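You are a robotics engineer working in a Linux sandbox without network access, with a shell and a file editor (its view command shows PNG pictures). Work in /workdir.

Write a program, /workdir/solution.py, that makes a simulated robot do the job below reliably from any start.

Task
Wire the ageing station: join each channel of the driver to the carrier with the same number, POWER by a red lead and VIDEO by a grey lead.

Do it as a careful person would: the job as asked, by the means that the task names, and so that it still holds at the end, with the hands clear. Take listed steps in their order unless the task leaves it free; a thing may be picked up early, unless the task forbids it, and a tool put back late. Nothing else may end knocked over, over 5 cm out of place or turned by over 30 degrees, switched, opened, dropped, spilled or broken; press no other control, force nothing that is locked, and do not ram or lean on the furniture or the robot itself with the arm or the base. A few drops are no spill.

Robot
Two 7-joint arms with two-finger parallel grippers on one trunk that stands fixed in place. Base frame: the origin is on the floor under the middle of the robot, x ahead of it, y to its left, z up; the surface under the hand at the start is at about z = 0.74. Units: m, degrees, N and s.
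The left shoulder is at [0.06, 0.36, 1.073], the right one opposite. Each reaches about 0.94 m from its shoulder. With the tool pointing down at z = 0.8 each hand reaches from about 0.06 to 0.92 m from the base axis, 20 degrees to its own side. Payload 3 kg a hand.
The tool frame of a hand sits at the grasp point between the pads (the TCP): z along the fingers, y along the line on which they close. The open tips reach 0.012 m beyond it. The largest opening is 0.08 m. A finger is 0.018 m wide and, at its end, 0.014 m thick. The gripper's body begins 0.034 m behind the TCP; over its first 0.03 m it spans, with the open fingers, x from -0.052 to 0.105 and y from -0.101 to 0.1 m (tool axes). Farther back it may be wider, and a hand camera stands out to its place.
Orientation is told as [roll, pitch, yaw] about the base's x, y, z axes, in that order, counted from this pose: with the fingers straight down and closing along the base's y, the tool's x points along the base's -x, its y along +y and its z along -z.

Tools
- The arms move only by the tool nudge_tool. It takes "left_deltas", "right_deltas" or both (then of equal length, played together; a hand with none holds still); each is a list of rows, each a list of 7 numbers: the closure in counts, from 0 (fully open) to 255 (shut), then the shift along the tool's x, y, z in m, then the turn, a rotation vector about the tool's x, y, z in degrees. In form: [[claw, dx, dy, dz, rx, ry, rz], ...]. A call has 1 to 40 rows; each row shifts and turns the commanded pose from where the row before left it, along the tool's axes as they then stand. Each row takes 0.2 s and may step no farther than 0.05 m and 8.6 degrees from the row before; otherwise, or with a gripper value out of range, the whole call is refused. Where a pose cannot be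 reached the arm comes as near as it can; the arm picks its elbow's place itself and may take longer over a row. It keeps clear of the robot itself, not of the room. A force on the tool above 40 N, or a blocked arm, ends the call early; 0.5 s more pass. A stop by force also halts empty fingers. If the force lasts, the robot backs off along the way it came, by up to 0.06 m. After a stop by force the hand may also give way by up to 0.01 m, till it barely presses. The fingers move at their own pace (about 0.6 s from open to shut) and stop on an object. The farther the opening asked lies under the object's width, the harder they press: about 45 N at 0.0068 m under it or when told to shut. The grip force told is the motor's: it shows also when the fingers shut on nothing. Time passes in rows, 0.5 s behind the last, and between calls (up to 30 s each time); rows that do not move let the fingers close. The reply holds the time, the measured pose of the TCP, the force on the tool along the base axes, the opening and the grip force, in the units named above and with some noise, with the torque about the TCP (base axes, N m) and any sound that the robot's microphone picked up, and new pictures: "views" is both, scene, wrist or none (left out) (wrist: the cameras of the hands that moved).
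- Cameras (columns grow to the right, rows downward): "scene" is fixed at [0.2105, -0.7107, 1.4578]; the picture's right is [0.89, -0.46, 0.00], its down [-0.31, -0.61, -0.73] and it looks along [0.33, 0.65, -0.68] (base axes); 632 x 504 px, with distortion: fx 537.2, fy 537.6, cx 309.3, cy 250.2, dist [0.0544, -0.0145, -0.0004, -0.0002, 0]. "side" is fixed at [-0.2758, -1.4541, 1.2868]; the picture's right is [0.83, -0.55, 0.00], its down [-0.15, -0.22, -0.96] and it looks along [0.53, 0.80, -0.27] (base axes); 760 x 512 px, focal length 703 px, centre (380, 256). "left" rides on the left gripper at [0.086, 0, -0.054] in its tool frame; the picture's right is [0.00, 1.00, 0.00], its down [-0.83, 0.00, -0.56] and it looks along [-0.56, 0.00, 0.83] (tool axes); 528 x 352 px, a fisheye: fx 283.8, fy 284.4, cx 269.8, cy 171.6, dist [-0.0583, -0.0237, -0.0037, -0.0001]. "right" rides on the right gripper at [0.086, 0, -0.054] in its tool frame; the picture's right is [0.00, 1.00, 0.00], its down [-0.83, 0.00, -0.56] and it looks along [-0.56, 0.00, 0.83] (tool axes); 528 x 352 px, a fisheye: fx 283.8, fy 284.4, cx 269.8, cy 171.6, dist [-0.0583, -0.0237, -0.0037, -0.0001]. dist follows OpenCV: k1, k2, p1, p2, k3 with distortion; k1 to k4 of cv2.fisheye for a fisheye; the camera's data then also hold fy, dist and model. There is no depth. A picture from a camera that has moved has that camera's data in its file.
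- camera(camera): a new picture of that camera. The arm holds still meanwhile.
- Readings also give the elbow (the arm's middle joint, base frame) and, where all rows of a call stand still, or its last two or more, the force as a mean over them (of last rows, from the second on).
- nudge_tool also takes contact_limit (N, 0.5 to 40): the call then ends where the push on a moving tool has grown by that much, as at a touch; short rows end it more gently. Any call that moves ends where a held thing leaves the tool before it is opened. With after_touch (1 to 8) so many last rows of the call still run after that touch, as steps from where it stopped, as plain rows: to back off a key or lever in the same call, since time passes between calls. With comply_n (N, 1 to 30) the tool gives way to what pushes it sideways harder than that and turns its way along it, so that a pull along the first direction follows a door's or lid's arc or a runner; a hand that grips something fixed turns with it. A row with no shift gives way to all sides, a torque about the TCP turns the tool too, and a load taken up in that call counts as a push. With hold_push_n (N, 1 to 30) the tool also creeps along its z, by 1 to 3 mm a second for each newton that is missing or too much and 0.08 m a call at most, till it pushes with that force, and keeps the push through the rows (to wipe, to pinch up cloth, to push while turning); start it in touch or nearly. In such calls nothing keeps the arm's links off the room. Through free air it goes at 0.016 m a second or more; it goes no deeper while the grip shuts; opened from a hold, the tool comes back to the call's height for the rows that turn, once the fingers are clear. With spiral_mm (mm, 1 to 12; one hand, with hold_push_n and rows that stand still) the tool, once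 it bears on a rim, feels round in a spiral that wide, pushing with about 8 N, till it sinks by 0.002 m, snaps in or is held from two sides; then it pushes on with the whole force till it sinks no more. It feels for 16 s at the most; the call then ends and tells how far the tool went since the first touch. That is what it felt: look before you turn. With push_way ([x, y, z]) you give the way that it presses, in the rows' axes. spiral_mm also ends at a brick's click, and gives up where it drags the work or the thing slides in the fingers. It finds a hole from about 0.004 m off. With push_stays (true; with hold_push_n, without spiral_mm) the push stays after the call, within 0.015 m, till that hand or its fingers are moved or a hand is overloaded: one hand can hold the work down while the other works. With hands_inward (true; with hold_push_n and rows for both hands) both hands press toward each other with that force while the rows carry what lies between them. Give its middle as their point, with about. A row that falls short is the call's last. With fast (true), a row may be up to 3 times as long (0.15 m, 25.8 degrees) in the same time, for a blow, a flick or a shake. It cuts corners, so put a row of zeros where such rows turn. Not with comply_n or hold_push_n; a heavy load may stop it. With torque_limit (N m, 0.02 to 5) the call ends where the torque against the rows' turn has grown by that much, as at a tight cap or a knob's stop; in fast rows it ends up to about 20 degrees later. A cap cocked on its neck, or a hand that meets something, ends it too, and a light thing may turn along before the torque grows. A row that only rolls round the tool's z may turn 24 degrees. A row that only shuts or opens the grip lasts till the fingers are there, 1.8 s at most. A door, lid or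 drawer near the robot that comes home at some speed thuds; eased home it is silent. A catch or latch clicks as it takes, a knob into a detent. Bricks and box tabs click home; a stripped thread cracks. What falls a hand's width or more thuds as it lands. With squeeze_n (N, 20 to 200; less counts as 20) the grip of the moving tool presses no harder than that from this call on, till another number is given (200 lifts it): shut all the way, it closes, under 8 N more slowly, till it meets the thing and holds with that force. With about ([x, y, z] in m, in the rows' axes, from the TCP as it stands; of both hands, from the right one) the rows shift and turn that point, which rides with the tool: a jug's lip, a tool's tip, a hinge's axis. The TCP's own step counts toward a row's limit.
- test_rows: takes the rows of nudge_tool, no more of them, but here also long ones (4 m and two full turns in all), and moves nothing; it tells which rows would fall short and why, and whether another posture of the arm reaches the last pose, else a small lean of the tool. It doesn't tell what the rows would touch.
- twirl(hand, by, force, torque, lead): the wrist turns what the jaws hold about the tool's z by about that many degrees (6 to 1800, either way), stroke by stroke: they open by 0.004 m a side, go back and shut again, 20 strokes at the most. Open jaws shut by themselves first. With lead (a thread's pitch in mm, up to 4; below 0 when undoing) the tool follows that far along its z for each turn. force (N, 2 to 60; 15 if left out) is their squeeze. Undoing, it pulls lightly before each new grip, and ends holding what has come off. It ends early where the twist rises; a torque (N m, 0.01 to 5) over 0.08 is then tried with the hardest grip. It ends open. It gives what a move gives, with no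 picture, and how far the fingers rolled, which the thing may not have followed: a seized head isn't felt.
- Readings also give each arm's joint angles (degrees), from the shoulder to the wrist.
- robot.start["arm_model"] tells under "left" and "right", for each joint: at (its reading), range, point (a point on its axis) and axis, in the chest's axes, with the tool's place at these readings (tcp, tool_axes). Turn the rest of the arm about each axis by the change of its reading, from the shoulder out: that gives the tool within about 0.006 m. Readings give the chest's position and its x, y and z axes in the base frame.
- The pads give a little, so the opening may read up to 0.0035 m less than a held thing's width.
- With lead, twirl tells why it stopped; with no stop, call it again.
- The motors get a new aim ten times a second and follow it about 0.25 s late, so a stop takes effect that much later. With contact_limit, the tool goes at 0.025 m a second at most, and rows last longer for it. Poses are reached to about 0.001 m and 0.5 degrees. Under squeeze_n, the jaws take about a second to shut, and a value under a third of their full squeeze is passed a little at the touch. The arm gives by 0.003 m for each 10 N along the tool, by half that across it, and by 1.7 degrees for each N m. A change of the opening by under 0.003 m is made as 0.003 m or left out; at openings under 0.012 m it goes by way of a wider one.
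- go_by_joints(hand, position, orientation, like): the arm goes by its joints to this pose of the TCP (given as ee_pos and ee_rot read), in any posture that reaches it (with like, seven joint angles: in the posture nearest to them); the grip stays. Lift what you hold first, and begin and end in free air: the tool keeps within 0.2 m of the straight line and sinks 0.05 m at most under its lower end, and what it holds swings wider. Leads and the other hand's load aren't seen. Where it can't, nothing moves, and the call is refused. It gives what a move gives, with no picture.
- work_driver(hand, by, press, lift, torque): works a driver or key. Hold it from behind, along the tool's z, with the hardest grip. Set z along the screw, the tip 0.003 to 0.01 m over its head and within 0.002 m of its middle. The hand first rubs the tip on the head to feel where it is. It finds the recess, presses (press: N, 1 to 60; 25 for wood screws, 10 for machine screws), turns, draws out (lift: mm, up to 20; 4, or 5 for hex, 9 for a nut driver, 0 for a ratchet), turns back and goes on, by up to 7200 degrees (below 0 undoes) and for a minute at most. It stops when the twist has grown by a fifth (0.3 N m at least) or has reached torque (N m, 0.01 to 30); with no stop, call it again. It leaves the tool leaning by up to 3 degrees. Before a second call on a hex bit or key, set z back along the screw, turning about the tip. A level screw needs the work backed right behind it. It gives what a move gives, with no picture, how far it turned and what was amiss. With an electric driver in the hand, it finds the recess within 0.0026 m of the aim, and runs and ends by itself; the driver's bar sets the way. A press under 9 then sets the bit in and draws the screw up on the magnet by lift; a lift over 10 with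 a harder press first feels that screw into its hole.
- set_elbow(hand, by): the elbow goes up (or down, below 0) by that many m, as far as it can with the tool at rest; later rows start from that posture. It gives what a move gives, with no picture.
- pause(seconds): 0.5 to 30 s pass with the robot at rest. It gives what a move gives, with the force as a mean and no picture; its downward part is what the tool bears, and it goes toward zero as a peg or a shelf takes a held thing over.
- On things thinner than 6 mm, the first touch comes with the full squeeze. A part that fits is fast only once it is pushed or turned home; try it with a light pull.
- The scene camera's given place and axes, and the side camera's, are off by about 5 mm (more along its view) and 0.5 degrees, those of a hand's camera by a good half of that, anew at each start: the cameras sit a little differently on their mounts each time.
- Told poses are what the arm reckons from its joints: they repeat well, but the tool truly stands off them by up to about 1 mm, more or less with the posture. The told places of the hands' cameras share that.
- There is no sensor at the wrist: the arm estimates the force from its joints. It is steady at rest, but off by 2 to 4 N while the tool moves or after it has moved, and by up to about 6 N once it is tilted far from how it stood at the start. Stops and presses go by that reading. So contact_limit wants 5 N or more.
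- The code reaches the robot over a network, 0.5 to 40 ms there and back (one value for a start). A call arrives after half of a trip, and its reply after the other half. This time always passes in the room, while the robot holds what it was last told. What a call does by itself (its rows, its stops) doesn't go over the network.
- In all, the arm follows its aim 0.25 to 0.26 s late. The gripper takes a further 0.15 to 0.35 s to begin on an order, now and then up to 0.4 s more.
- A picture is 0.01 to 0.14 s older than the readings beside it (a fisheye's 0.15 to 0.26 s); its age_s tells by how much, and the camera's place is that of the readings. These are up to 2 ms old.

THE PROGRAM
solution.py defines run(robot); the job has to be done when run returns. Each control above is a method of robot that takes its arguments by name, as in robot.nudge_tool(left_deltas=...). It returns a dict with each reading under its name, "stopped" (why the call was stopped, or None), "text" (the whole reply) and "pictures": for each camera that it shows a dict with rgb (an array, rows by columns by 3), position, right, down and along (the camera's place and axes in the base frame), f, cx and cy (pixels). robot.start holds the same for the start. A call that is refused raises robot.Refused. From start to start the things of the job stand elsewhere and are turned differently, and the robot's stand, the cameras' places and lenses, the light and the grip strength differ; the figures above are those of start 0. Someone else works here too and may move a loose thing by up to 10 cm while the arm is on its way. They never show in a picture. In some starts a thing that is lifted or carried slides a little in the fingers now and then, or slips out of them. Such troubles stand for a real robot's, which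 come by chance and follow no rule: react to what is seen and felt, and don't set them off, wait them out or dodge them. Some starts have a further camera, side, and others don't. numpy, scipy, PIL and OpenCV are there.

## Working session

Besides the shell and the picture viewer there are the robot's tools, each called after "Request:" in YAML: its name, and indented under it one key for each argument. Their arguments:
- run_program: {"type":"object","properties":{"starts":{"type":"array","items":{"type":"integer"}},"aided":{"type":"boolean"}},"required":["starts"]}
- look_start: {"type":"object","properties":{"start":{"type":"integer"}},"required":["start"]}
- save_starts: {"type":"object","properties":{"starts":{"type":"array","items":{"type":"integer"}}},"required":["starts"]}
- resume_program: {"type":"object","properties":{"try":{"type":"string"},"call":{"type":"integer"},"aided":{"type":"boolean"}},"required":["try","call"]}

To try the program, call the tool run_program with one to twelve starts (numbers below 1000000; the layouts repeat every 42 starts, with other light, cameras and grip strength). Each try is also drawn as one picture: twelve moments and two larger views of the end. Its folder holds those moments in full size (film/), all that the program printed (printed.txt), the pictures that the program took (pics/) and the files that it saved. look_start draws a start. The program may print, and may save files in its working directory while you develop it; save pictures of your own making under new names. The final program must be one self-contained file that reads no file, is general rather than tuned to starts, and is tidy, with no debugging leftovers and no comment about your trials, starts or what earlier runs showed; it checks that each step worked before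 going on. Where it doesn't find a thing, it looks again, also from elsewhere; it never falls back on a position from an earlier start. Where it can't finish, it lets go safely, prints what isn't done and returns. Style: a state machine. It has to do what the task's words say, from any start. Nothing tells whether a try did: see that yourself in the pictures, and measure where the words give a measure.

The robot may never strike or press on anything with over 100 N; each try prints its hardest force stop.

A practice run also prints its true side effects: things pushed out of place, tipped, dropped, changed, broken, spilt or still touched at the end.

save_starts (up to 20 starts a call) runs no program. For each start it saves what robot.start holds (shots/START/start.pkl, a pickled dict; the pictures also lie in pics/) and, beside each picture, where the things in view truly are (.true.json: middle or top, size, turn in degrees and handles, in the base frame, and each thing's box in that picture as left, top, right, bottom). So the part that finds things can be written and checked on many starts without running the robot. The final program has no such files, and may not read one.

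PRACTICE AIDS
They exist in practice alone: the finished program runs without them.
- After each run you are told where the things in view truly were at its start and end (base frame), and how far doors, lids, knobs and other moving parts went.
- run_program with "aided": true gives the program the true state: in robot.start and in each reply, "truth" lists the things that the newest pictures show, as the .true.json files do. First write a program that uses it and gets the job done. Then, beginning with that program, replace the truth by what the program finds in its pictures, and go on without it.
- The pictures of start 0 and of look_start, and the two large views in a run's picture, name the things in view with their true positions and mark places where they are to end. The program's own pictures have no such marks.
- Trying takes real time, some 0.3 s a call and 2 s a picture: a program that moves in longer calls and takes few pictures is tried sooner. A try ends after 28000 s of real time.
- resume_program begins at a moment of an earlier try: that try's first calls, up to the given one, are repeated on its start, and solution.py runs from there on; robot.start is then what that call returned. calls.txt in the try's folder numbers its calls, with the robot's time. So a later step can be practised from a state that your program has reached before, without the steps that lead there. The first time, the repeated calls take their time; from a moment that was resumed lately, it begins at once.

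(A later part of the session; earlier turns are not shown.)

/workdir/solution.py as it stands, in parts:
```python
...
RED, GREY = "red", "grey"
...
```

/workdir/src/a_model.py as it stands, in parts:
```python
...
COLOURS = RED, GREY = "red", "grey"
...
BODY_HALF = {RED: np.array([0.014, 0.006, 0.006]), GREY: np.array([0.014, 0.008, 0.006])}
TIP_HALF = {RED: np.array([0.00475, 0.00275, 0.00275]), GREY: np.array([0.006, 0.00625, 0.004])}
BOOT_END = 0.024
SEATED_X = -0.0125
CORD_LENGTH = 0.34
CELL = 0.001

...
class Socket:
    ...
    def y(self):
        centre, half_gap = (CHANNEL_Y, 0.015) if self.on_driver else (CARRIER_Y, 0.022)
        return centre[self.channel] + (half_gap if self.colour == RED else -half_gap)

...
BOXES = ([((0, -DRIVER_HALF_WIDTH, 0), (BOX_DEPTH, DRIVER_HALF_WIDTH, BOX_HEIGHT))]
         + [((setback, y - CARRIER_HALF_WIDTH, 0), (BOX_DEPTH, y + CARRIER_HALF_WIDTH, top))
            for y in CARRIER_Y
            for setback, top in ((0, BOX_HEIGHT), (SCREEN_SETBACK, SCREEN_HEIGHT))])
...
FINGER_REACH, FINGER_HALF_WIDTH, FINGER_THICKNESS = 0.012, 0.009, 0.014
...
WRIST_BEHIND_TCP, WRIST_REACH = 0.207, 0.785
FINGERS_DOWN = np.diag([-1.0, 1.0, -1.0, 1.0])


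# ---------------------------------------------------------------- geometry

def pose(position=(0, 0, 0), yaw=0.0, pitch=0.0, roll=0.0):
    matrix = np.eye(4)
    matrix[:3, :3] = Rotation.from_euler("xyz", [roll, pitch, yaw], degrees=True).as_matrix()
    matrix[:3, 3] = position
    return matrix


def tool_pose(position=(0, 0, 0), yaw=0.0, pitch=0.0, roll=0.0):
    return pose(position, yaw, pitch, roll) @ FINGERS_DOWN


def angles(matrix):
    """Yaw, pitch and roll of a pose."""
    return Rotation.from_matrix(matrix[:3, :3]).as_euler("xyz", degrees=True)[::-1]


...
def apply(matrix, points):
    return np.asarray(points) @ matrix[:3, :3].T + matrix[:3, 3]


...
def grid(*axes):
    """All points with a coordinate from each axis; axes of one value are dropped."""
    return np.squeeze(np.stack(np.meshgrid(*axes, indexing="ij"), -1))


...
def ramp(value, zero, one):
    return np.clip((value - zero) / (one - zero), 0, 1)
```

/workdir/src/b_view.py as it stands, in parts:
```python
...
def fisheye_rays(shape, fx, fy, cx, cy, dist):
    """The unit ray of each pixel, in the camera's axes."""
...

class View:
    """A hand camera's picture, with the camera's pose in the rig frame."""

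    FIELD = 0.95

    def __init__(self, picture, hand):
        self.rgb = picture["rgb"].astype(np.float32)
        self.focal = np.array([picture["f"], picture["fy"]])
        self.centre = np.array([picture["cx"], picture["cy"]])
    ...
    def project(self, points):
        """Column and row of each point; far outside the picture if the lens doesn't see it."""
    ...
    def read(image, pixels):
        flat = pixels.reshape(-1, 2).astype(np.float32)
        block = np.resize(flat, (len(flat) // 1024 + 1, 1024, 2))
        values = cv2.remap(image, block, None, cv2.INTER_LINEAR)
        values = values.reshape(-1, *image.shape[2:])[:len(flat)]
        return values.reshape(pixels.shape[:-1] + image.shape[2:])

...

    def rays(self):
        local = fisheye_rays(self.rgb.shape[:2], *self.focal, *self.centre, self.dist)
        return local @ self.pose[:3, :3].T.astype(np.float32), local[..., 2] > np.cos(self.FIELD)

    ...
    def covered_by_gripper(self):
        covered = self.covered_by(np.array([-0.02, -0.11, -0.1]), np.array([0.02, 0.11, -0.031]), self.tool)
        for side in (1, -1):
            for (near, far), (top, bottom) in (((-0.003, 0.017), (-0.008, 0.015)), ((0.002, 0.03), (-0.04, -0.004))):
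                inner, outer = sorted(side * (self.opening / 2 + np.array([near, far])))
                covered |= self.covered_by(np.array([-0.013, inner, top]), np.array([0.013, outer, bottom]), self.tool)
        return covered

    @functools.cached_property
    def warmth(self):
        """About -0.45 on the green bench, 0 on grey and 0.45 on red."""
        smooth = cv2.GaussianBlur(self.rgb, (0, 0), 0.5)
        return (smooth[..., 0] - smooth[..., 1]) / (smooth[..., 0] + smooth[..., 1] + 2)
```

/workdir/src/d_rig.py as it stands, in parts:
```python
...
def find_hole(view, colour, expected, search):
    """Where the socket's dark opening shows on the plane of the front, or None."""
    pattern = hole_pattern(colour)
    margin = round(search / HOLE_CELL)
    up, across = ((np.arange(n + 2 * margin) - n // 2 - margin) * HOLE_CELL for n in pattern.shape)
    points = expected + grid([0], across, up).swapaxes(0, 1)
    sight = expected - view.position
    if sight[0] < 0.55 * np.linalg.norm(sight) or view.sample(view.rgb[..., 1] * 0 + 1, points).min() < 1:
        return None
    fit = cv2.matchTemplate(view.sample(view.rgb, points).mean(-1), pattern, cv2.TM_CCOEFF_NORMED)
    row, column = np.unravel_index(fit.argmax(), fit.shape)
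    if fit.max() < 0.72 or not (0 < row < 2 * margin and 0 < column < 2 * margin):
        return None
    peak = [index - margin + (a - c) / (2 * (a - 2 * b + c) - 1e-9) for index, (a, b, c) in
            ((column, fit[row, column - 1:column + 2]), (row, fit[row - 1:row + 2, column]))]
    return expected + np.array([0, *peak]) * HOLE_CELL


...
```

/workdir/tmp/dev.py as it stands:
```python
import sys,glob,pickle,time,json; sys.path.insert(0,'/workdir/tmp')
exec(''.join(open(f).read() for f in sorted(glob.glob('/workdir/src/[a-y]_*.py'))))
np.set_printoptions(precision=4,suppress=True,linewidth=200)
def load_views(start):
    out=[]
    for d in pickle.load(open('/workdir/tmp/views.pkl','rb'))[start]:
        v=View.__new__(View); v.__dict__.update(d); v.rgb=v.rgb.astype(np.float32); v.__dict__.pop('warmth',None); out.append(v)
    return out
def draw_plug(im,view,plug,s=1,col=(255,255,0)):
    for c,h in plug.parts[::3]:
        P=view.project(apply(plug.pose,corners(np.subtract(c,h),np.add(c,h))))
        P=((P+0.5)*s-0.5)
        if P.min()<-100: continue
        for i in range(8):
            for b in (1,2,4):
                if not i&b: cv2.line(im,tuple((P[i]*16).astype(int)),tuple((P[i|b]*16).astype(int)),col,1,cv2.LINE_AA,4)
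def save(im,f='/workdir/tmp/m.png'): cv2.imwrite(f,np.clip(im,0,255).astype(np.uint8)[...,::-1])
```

```bash
cd /workdir; python3 - <<'E'
p='/workdir/src/b_view.py'
s=open(p).read()
a=s.index('    def rays(self):'); b=s.index('    @functools.cached_property\n    def warmth')
s=s[:a]+'''    def shows(self, points):
        pixels = self.project(points)
        return np.all((pixels >= 0) & (pixels <= np.subtract(self.rgb.shape[1::-1], 1)))

    @functools.cached_property
    def rays(self):
        local = fisheye_rays(self.rgb.shape[:2], *self.focal, *self.centre, self.dist)
        return local @ self.pose[:3, :3].T.astype(np.float32)

    def covered_by(self, boxes, frame=np.eye(4), margin=0.002):
        """The pixels that look at any of these boxes, each given by two corners in a frame."""
        slopes = 1 / (np.moveaxis(self.rays @ np.float32(frame[:3, :3]), -1, 0).copy() + 1e-7)
        origin = apply(np.linalg.inv(frame), self.position)
        covered = False
        for low, high in boxes:
            first = np.float32(low - origin - margin)[:, None, None] * slopes
            second = np.float32(high - origin + margin)[:, None, None] * slopes
            enter, leave = np.minimum(first, second).max(0), np.maximum(first, second).min(0)
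            covered = covered | ((enter < leave) & (leave > 0))
        return covered

'''+s[b:]
s+='''
    @functools.cached_property
    def layers(self):
        """How surely each pixel shows a red lead, a grey lead and the bare bench, and whether it
        tells at all: the boxes, the gripper and the floor beyond the bench don't."""
        hidden = (self.covered_by(BOXES) | self.covered_by(gripper_boxes(self.opening), self.tool)
                  | (self.rays @ self.pose[:3, 2] < np.cos(self.FIELD)))
        red, solid = ramp(self.warmth, 0.05, 0.3), ramp(self.warmth, -0.27, -0.08)
        floor = cv2.morphologyEx(np.uint8((solid > 0.5) | hidden), cv2.MORPH_OPEN, disc(24))
        telling = ~hidden & ~cv2.dilate(floor & ~hidden, disc(2)).astype(bool)
        grey = np.minimum(solid, 1 - cv2.dilate(red, disc(2)))
        return np.float32(np.dstack([red, grey, 1 - solid, telling]) * telling[..., None])
'''
s=s.replace('''class View:''','''def disc(radius):
    return cv2.getStructuringElement(cv2.MORPH_ELLIPSE, (2 * radius + 1, 2 * radius + 1))


class View:''')
open(p,'w').write(s)
p='/workdir/src/a_model.py'
s=open(p).read()
s=s.replace('''FINGERS_DOWN = np.diag([-1.0, 1.0, -1.0, 1.0])
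''','''FINGERS_DOWN = np.diag([-1.0, 1.0, -1.0, 1.0])


def gripper_boxes(opening):
    """The two pads, the fingers above them, the palm and the camera, in the tool frame."""
    boxes = []
    for half, inner, outer, top, bottom in ((FINGER_HALF_WIDTH, 0, FINGER_THICKNESS, -0.005, FINGER_REACH),
                                            (0.0105, 0.003, 0.021, -0.015, -0.005),
                                            (0.0105, 0.003, 0.027, -0.034, -0.013)):
        for side in (1, -1):
            low, high = sorted(side * (opening / 2 + np.array([inner, outer])))
            boxes.append(((-half, low, top), (half, high, bottom)))
    return boxes + [((-0.016, -0.101, -0.06), (0.016, 0.101, -0.034)),
                    ((-0.022, -0.101, -0.06), (0.022, 0.101, -0.042)),
                    ((-0.052, -0.03, -0.07), (-0.028, 0.03, -0.043))]
''')
open(p,'w').write(s)
p='/workdir/src/d_rig.py'
s=open(p).read()
s=s.replace("or view.sample(view.rgb[..., 1] * 0 + 1, points).min() < 1:","or not view.shows(points):")
open(p,'w').write(s)
E
cat > src/e_survey.py <<'E'


# ---------------------------------------------------------------- finding plugs and cords

def miss_distance(origins, rays, centre, half):
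    """How far each ray passes from a box; below 0 where it goes through. Coordinates come first."""
    one, two = [1, 2, 0], [2, 0, 1]
    offset = origins - np.reshape(centre, (3, 1))
    moment = offset[one] * rays[two] - offset[two] * rays[one]
    width = abs(rays[one]) * half[two, None] + abs(rays[two]) * half[one, None]
    return ((abs(moment) - width) / np.sqrt(1.0001 - rays ** 2)).max(0)


@dataclass(eq=False)
class Plug:
    colour: str
    pose: np.ndarray
    match: float = 0.0

    @property
    def position(self):
        return self.pose[:3, 3]

    @property
    def heading(self):
        return np.degrees(np.arctan2(self.pose[1, 0], self.pose[0, 0]))

    @property
    def parts(self):
        """Middle and half size of the body, the boot, the root of the cord and the tip."""
        body, tip = BODY_HALF[self.colour], TIP_HALF[self.colour]
        return [((0, 0, 0), body), ((-0.019, 0, 0), np.array([0.005, 0.003, 0.003])),
                ((-0.027, 0, 0), np.array([0.003, 0.002, 0.002])), ((body[0] + tip[0], 0, 0), tip)]

    def misses(self, origins, rays):
        """For each part, how far each ray passes from it."""
        axes = self.pose[:3, :3].T
        local = axes @ np.atleast_2d(origins - self.position).T, axes @ rays.T
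        return np.array([miss_distance(*local, *part) for part in self.parts])

    def pixels(self, view, margin):
        """The flat indices of the pixels that look at the plug or within a margin of it."""
        rays, sight = view.rays.reshape(-1, 3), self.position - view.position
        near = np.flatnonzero(rays @ np.float32(sight) > np.sqrt(max(sight @ sight - 0.038 ** 2, 0)))
        return near[self.misses(view.position, rays[near]).min(0) < margin]


@functools.lru_cache(maxsize=None)
def body_pattern(colour, heading):
    """Weights that sum to 1 over a plug's body and to -0.6 over a ring around it."""
    steps = np.arange(-22, 23) * CELL
    local = abs(apply(pose(yaw=-heading), grid(steps, steps, [0]))[..., :2])
    outside = (local - BODY_HALF[colour][:2]).max(-1)
    body, ring = ramp(outside, 0.0005, -0.0005), ramp(abs(outside - 0.003), 0.0025, 0.0015)
    return np.float32(body / body.sum() - 0.6 * ring / ring.sum())


def occupancy(views, points, without=None):
    """How surely each point lies in something red, and in something grey: two views must show
    that colour there and none the bench. What the plug `without` explains is left out."""
    shown, clear = 0, 0
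    for view in views:
        layers = view.layers.copy()
        if without:
            layers.reshape(-1, 4)[without.pixels(view, 0.002), COLOURS.index(without.colour)] = 0
        sample = view.sample(layers, points)
        shown, clear = shown + sample[..., :2], np.maximum(clear, sample[..., 2:3])
    return np.clip(np.minimum(shown - 1, 1 - clear), 0, 1)


def fit_plug(views, guess):
    """The plug whose outline best explains all the views, starting from a guess."""
    own = COLOURS.index(guess.colour)
    rows = []
    for view in views:
        near = guess.pixels(view, 0.006)
        layers, rays = view.layers.reshape(-1, 4)[near], view.rays.reshape(-1, 3)[near]
        other = cv2.dilate(view.layers[..., 1 - own], disc(2)).ravel()[near]
        pixel = np.linalg.norm(guess.position - view.position) / view.focal[0]
        table = np.column_stack([np.tile([*view.position, pixel], (len(near), 1)), rays, layers[:, own]])
        rows.append(table[(layers[:, 3] > 0) & (other < 0.4)])
    table = np.vstack(rows)
    origins, pixel, rays, seen = table[:, :3], table[:, 3], table[:, 4:7], table[:, 7]
    spread = np.array([0.004, 0.004, 0.003, 10, 6, 5, 0.3])

    def outline(values):
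        *shift, yaw, pitch, roll, swell = values * spread
        plug = Plug(guess.colour, guess.pose @ pose(shift, yaw, pitch, roll))
        cover = ramp(plug.misses(origins, rays) / pixel - swell, 1.2, -1.2)
        return plug, np.clip(seen, cover[:3].max(0), cover.max(0)), cover[0]

    def errors(values):
        return np.append(outline(values)[1] - seen, values)

    plug, model, body = outline(optimize.least_squares(errors, 0 * spread, max_nfev=12, ftol=1e-3).x)
    lacking, extra = np.maximum(model - seen, 0).sum(), np.maximum(seen - model, 0).sum()
    plug.match = (body.sum() - 2 * lacking - 0.3 * extra) / (body.sum() + 20)
    return plug


def find_plugs(views, low, high):
    """The loose plugs between two values of y."""
    xs, ys = np.arange(-0.32, 0.14, CELL), np.arange(low - 0.03, high + 0.03, CELL)
    levels = np.arange(0.003, 0.025, 0.003)
    solid = occupancy(views, grid(xs, ys, levels))
    columns = np.minimum(solid[:, :, :-2], solid[:, :, 2:])
    headings = np.arange(0, 180, 10)
    found = []
    for index, colour in enumerate(COLOURS):
        footprint = columns[..., index].max(-1)
        fits = np.array([cv2.filter2D(footprint, -1, body_pattern(colour, heading))
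                         for heading in headings])
        best = fits.max(0)
        peaks = np.argwhere((best > 0.45) & (best == cv2.dilate(best, disc(7))))
        for row, column in peaks:
            filled = columns[row, column, :, index]
            place = xs[row], ys[column], levels[1:][np.argmax(filled >= 0.8 * filled.max())]
            heading = headings[fits[:, row, column].argmax()]
            found += [fit_plug(views, Plug(colour, pose(place, heading + flip))) for flip in (0, 180)]
    plugs = []
    for plug in sorted(found, key=lambda plug: -plug.match):
        if plug.match > 0.3 and low < plug.position[1] < high and not any(
                other.colour == plug.colour
                and np.all(abs(apply(np.linalg.inv(other.pose), plug.position)) < (0.02, 0.01, 0.02))
                for other in plugs):
            plugs.append(plug)
    return plugs
E
cat > tmp/s.py <<'E'
exec(open('/workdir/tmp/dev.py').read())
for st in map(int,sys.argv[1:]):
    vs=load_views(st)
    t=time.time(); [v.layers for v in vs]; t1=time.time()
    ps=find_plugs(vs,-0.48,0.48); print('start',st,len(ps),round(t1-t,1),round(time.time()-t1,1))
    print(' | '.join('%s %d %d %.1f y%d p%d r%d m%.2f'%(p.colour[0],*(p.position*1000),*angles(p.pose),p.match) for p in sorted(ps,key=lambda p:-p.position[1])))
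E
python3 tmp/s.py 11 3 36
```

```text
start 11 16 0.9 22.3
r -180 356 7.1 y17 p-3 r0 m0.82 | r -166 312 7.0 y17 p-2 r-6 m0.81 | g -163 240 7.4 y22 p-2 r-1 m0.78 | g -148 199 7.5 y18 p-2 r2 m0.78 | r -135 138 8.5 y12 p4 r-5 m0.82 | g -58 111 7.6 y-12 p-3 r-4 m0.79 | r -139 94 7.0 y-4 p-2 r2 m0.81 | g -72 66 7.4 y-10 p-2 r0 m0.81 | r -91 -16 6.7 y17 p-2 r4 m0.80 | r -77 -60 6.9 y18 p-2 r1 m0.79 | r -190 -93 8.9 y-11 p-1 r0 m0.80 | g -104 -130 7.3 y-31 p-2 r3 m0.81 | r -197 -139 7.2 y-11 p-1 r0 m0.85 | g -128 -170 7.2 y-31 p-2 r-5 m0.83 | g -67 -341 7.3 y-29 p-2 r-8 m0.82 | g -90 -381 7.2 y-30 p-2 r-4 m0.81
start 3 16 0.8 24.7
r -64 396 7.3 y30 p-1 r0 m0.81 | r -43 355 7.2 y30 p-2 r4 m0.78 | g -110 237 6.0 y-28 p-4 r-9 m0.77 | g -119 229 8.0 y-1 p-2 r2 m0.73 | r -71 168 6.4 y-26 p-1 r-1 m0.79 | r -90 126 6.3 y-25 p-1 r-1 m0.79 | g -75 54 6.6 y-32 p-1 r0 m0.84 | g -100 15 6.5 y-32 p-1 r-6 m0.85 | r -88 -35 6.6 y13 p-1 r0 m0.79 | r -77 -79 6.4 y13 p-1 r-3 m0.80 | g -123 -130 6.6 y5 p-1 r-7 m0.85 | g -118 -176 6.5 y5 p-1 r2 m0.83 | r -78 -227 6.2 y1 p0 r-4 m0.80 | r -77 -273 6.4 y2 p-1 r0 m0.79 | g -71 -321 6.8 y21 p-1 r3 m0.84 | g -54 -364 6.6 y21 p0 r-2 m0.84
start 36 16 0.8 22.6
r -83 374 7.4 y16 p-2 r-1 m0.82 | r -70 330 7.2 y16 p-2 r5 m0.79 | g -131 247 7.3 y-14 p-1 r-6 m0.85 | g -142 203 7.1 y-14 p-1 r0 m0.83 | g -92 89 7.3 y21 p-1 r3 m0.82 | r -187 50 7.5 y0 p0 r7 m0.86 | g -75 47 7.3 y21 p-1 r1 m0.83 | r -188 3 6.9 y-1 p-2 r0 m0.85 | r -53 -21 7.1 y5 p-2 r4 m0.79 | r -51 -66 7.0 y0 p-2 r2 m0.80 | g -110 -109 7.3 y-7 p-2 r-2 m0.83 | g -106 -153 7.3 y-13 p-1 r-1 m0.84 | r -124 -204 6.6 y17 p-1 r-2 m0.80 | r -111 -252 6.6 y18 p-1 r1 m0.81 | g -138 -293 7.4 y-21 p-1 r-5 m0.85 | g -163 -339 7.4 y-22 p-2 r0 m0.85
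```

```bash
cd /workdir; cat >> tmp/dev.py <<'E'
def crops(vs,pt,ps=(),r=55,s=4,n=8):
    out=[]
    for v in vs:
        c=v.project(np.array(pt,float))
        if not v.shows(np.array(pt,float)): continue
        a=cv2.resize(v.rgb*1.5,None,fx=s,fy=s,interpolation=cv2.INTER_CUBIC).clip(0,255).astype(np.uint8)
        for p in ps: draw_plug(a,v,p,s)
        a=np.pad(a,((r*s,r*s),(r*s,r*s),(0,0))); x,y=(c*s).astype(int)
        out.append((np.linalg.norm(v.position-pt),a[y:y+2*r*s,x:x+2*r*s]))
    return np.hstack([o[1] for o in sorted(out,key=lambda o:o[0])[:n]])
E
cat > tmp/s.py <<'E'
exec(open('/workdir/tmp/dev.py').read())
vs=load_views(3)[:8]
ps=find_plugs(vs,0.2,0.27)
save(np.vstack([crops(vs,(-0.115,0.235,0.006),[],n=4),crops(vs,(-0.115,0.235,0.006),ps,n=4)]))
E
python3 tmp/s.py
```

```text
(no output)
```

View /workdir/tmp/m.png

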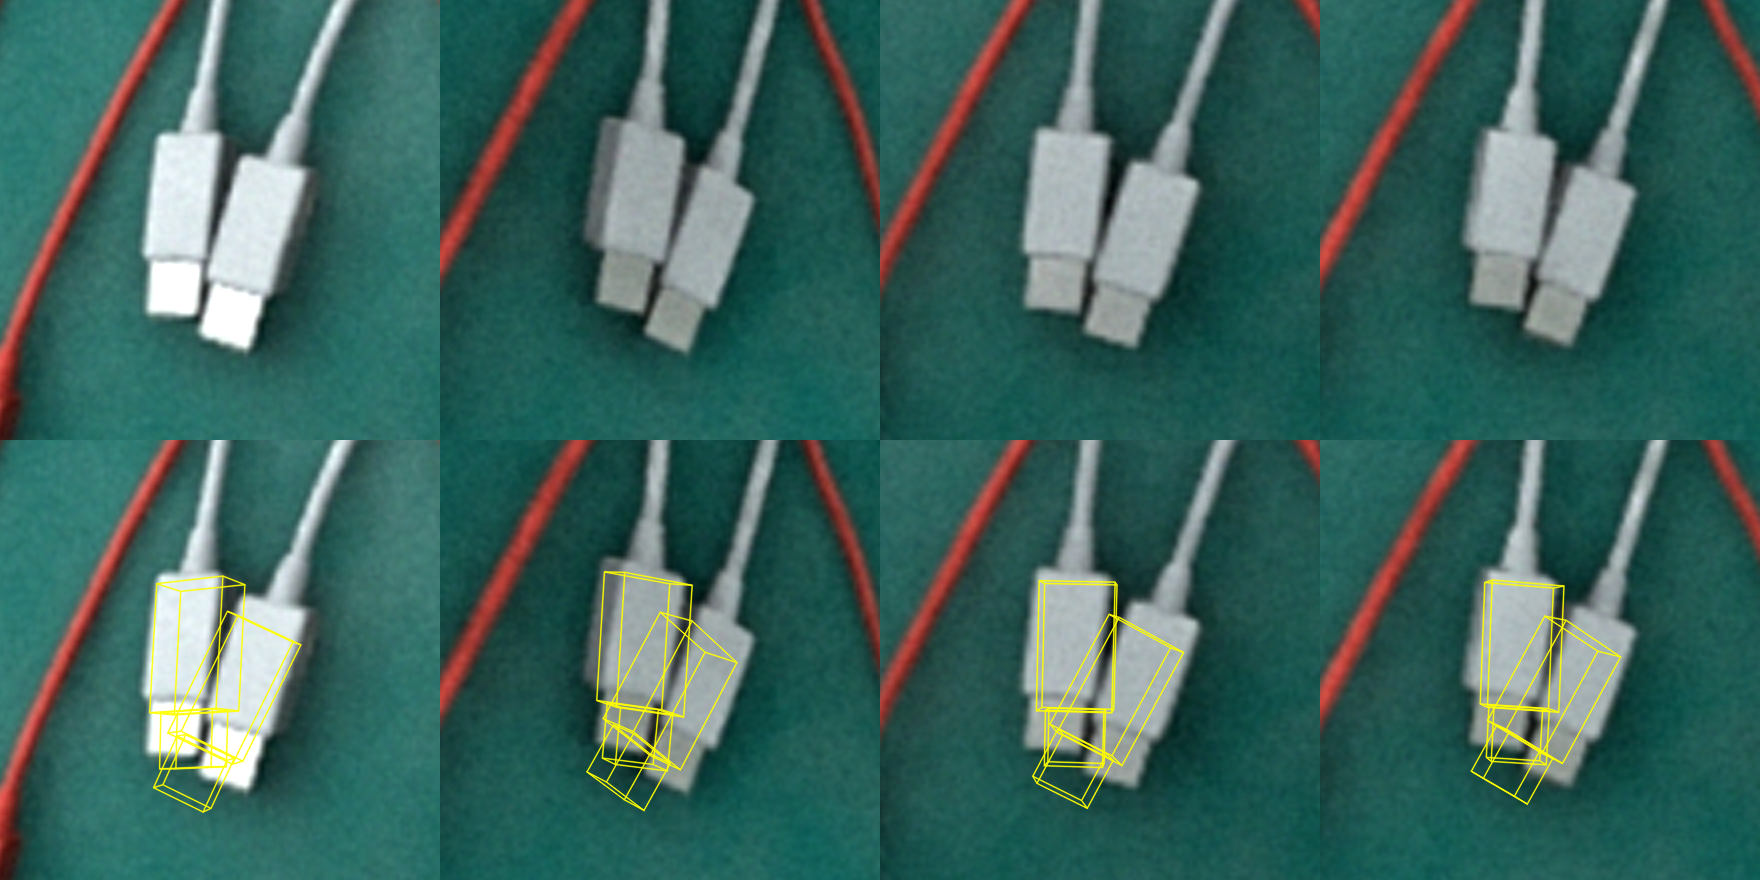

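```bash
cd /workdir; python3 - <<'E'
p='/workdir/src/b_view.py'
s=open(p).read()
s=s.replace('''        telling = ~hidden & ~cv2.dilate(floor & ~hidden, disc(2)).astype(bool)
''','''        telling = ~hidden & ~cv2.dilate(floor & ~hidden, disc(2)).astype(bool)
        bench_light = np.median(self.rgb[telling & (solid < 0.5), 0])
        solid = solid * ramp(self.rgb[..., 0], bench_light, 2 * bench_light)
''')
open(p,'w').write(s)
p='/workdir/src/e_survey.py'
s=open(p).read()
s=s.replace('''def fit_plug(views, guess):''','''def fit_plug(views, guess, others=()):''')
s=s.replace('''        rows.append(table[(layers[:, 3] > 0) & (other < 0.4)])
''','''        usable = (layers[:, 3] > 0) & (other < 0.4)
        for plug in others:
            usable &= (plug.misses(view.position, rays).min(0) > 0.001) | (layers[:, own] < 0.5)
        rows.append(table[usable])
''')
s=s.replace('''        return plug, np.clip(seen, cover[:3].max(0), cover.max(0)), cover[0]''','''        return plug, np.clip(seen, np.maximum(cover[:3].max(0), 0.5 * own * cover[3]), cover.max(0)), cover[0]''')
s=s.replace('''            plugs.append(plug)
    return plugs''','''            plugs.append(plug)
    for index in 2 * list(range(len(plugs))):
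        close = neighbours(plugs[index], plugs)
        if close:
            plugs[index] = fit_plug(views, plugs[index], close)
    return plugs


def neighbours(plug, plugs):
    return [other for other in plugs if other is not plug and other.colour == plug.colour
            and np.linalg.norm(other.position - plug.position) < 0.038]''')
open(p,'w').write(s)
E
cat > tmp/s.py <<'E'
exec(open('/workdir/tmp/dev.py').read())
vs=load_views(3)[:8]
ps=find_plugs(vs,0.1,0.37)
print(' | '.join('%s %d %d %.1f y%d p%d r%d m%.2f'%(p.colour[0],*(p.position*1000),*angles(p.pose),p.match) for p in sorted(ps,key=lambda p:-p.position[1])))
a=crops(vs,(-0.115,0.235,0.006),ps,n=4)
for v in vs: v.rgb=v.layers[...,[0,1,1]]*160
save(np.vstack([a,crops(vs,(-0.115,0.235,0.006),[],n=4)]))
E
python3 tmp/s.py
```

```text
r -43 356 7.0 y30 p-2 r1 m0.78 | g -113 243 7.2 y-18 p-1 r-6 m0.78 | g -121 227 7.2 y-6 p0 r3 m0.78 | r -71 168 6.6 y-26 p0 r-1 m0.79 | r -90 126 6.5 y-25 p0 r-1 m0.79
```

View /workdir/tmp/m.png

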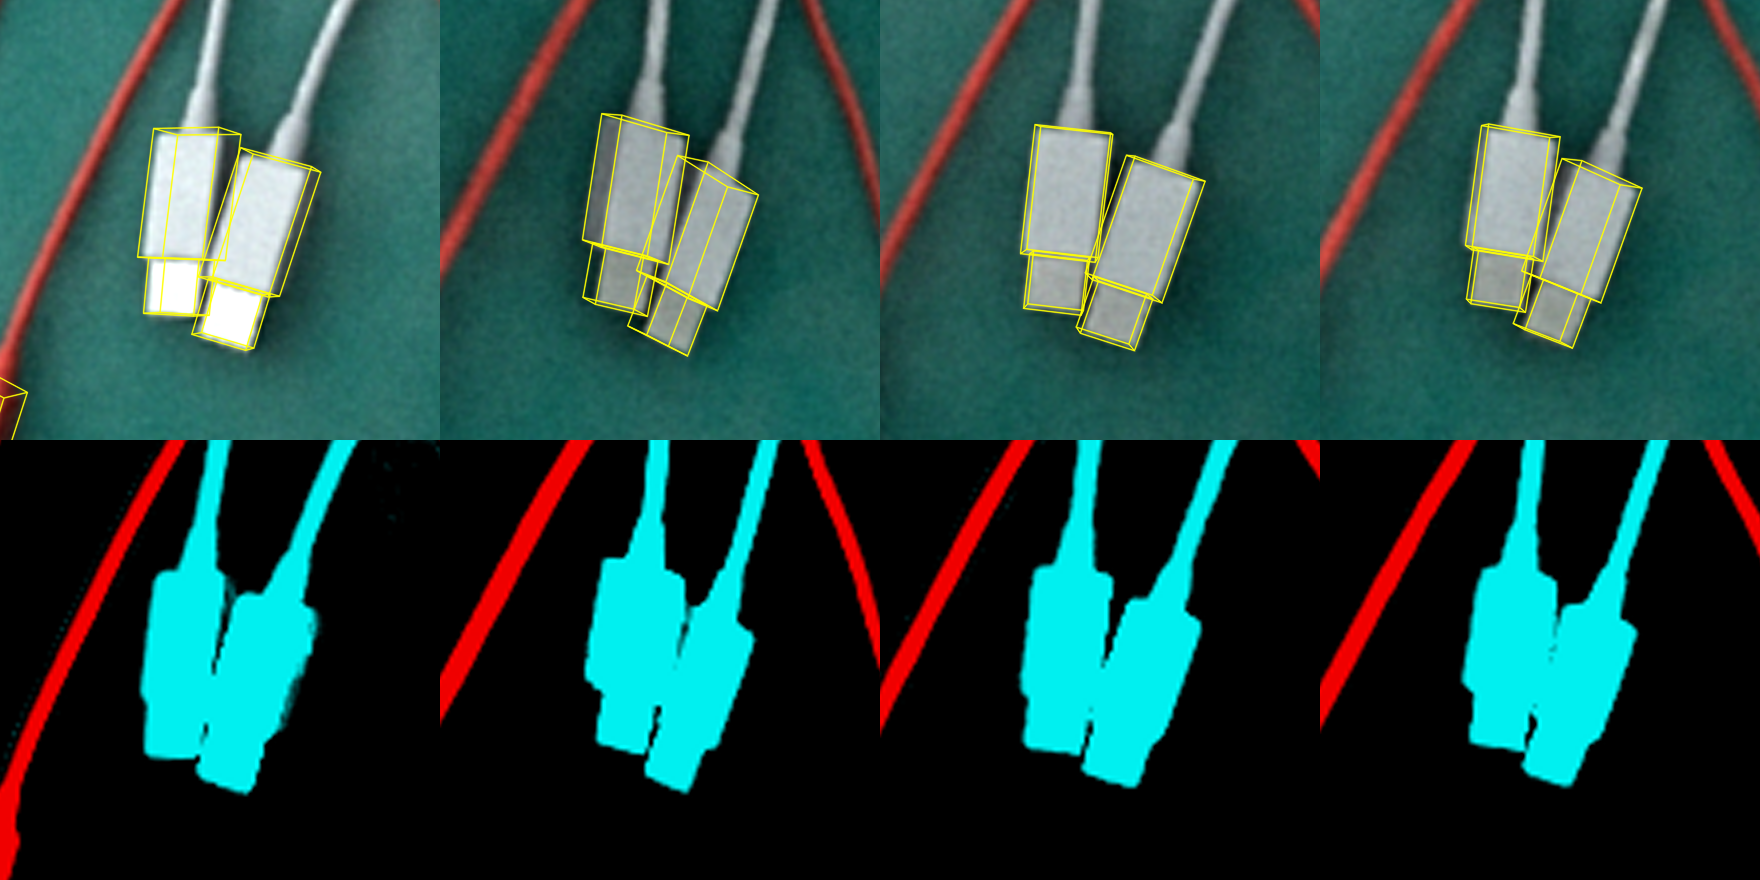

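```bash
cd /workdir; cat > src/f_cord.py <<'E'


CORD_STEP = 0.005


def cord_misfit(views, colour, points):
    """0 where all views put a cord of this colour, 1 where one of them denies it."""
    red, grey, bench, telling = np.moveaxis([view.sample(view.soft_layers, points) for view in views], -1, 0)
    own = (red if colour == RED else grey).sum(0)
    doubt = 0.45 * ramp(own, 2, 0) + 0.55 * ramp(own - 0.4 * telling.sum(0), 0, -1)
    return np.maximum(bench.max(0), doubt)


def trace_cord(views, plug, beam=400):
    """The likeliest courses of the plug's half of its cord: their points, and their costs."""
    turns = np.radians(grid([-22, -13, -6, 0, 6, 13, 22], [-9, 0, 9]).reshape(-1, 2))
    paths = apply(plug.pose, [[(-BOOT_END, 0, 0)]])
    courses = np.array([[np.radians(plug.heading + 180), np.arcsin(-plug.pose[2, 0])]])
    costs = np.zeros(1)
    for _ in range(round(CORD_LENGTH / 2 / CORD_STEP)):
        parents = np.repeat(np.arange(len(costs)), len(turns))
        courses = (courses[:, None] + turns).reshape(-1, 2)
        costs = (costs[:, None] + (turns ** 2) @ (2.0, 4.0)).ravel()
        yaw, climb = courses.T
        way = np.column_stack([np.cos(yaw) * np.cos(climb), np.sin(yaw) * np.cos(climb), np.sin(climb)])
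        ends = paths[parents, -1] + CORD_STEP * way
        landed = ends[:, 2] < CORD_RADIUS
        ends[landed, 2], courses[landed, 1] = CORD_RADIUS, 0
        costs += cord_misfit(views, plug.colour, ends) + 3 * ends[:, 2]
        order = np.argsort(costs)
        cells = np.round(np.column_stack([ends / (0.003, 0.003, 0.004), courses / (0.17, 0.3)]))
        kept = order[np.sort(np.unique(cells[order] @ 300.0 ** np.arange(5), return_index=True)[1])[:beam]]
        paths = np.concatenate([paths[parents[kept]], ends[kept, None]], axis=1)
        courses, costs = courses[kept], costs[kept]
    return paths, costs - costs[0]


def join_cost(first, second):
    """How badly two traced halves make one cord; near 0 if they do."""
    (paths_a, costs_a), (paths_b, costs_b) = first, second
    ways_a, ways_b = ((paths[:, -1] - paths[:, -2]) / CORD_STEP for paths in (paths_a, paths_b))
    gap = paths_b[None, :, -1] - paths_a[:, None, -1]
    along = np.sum(gap * ways_a[:, None], -1)
    across = np.linalg.norm(gap - along[..., None] * ways_a[:, None], axis=-1)
    bend = np.linalg.norm(ways_a[:, None] + ways_b, axis=-1)
    return np.min(costs_a[:, None] + costs_b + across / 0.004 + abs(along) / 0.008 + 2 * bend)
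E
python3 - <<'E'
p='/workdir/src/b_view.py'
s=open(p).read()
s+='''
    @functools.cached_property
    def soft_layers(self):
        return cv2.GaussianBlur(self.layers, (0, 0), 1.0)
'''
open(p,'w').write(s)
p='/workdir/src/a_model.py'
s=open(p).read()
s=s.replace('CORD_LENGTH = 0.34\n','CORD_LENGTH, CORD_RADIUS = 0.34, 0.002\n')
open(p,'w').write(s)
E
cat >> tmp/dev.py <<'E'
def topview(vs,y0=-0.5,y1=0.5,x0=-0.4,x1=0.1,cell=0.0006,z=0.003):
    P=grid(np.arange(x1,x0,-cell),np.arange(y1,y0,-cell),[z]); T=0;W=1e-9
    for v in vs:
        ok=~(v.covered_by(gripper_boxes(v.opening),v.tool))
        s=v.sample(np.float32(np.dstack([v.rgb*ok[...,None],ok])),P); d=P-v.position
        w=(abs(d[...,2])/np.linalg.norm(d,axis=-1))[...,None]**30
        T=T+s[...,:3]*w; W=W+s[...,3:]*w
    im=np.clip(T/W*1.4,0,255).astype(np.uint8)
    return im,lambda p:np.stack([(y1-np.asarray(p)[...,1])/cell,(x1-np.asarray(p)[...,0])/cell],-1).round().astype(np.int32)
E
cat > tmp/s.py <<'E'
exec(open('/workdir/tmp/dev.py').read())
ims=[]
for st in (11,36):
    vs=load_views(st)
    ps=sorted(find_plugs(vs,-0.48,0.48),key=lambda p:(p.colour,-p.position[1]))
    t=time.time(); tr=[trace_cord(vs,p) for p in ps]; print(time.time()-t)
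    im,px=topview(vs,x1=0.02,x0=-0.42)
    for i,(p,(paths,c)) in enumerate(zip(ps,tr)):
        cv2.polylines(im,[px(paths[0])],False,(255,255,0) if i%2 else (0,200,255),1,cv2.LINE_AA)
        J=np.array([join_cost(tr[i],t2) if q is not p and q.colour==p.colour else 99 for q,t2 in zip(ps,tr)])
        o=np.argsort(J); print(i,o[:2],J[o[:2]].round(1),end=' | ')
    ims.append(im)
save(np.vstack(ims))
E
python3 tmp/s.py
```

```text
8.402725219726562
0 [1 3] [ 2.6 18.8] | 1 [0 3] [ 2.6 14.4] | 2 [3 0] [ 1.5 14.9] | 3 [2 1] [ 1.5 21.4] | 4 [5 7] [ 1.2 18.9] | 5 [4 6] [ 1.2 22. ] | 6 [7 5] [ 1.8 22. ] | 7 [6 4] [ 1.8 19. ] | 8 [ 9 11] [ 3.3 22.1] | 9 [ 8 11] [ 3.3 15.2] | 10 [11  9] [11.9 27.3] | 11 [10  9] [11.6 19.4] | 12 [13 11] [ 2.  25.3] | 13 [12 15] [ 2.  15.6] | 14 [13 12] [16.7 17.2] | 15 [13 12] [19.3 20.1] | 8.369478464126587
0 [1 3] [ 2.9 55.8] | 1 [0 2] [ 2.8 30.8] | 2 [3 5] [ 1.8 20.9] | 3 [2 4] [ 1.8 23.7] | 4 [5 6] [ 1.8 16.5] | 5 [4 6] [ 1.7 19.6] | 6 [7 4] [ 4.6 27.3] | 7 [6 4] [ 5.4 34.3] | 8 [ 9 10] [ 1.9 33.7] | 9 [ 8 10] [ 1.9 44.1] | 10 [11 12] [ 3.9 27.8] | 11 [10 12] [ 3.8 23.7] | 12 [13 11] [ 1.7 26.6] | 13 [12 11] [ 1.8 24.4] | 14 [15 13] [ 1.8 31.9] | 15 [14 12] [ 1.9 30.1] | 
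```

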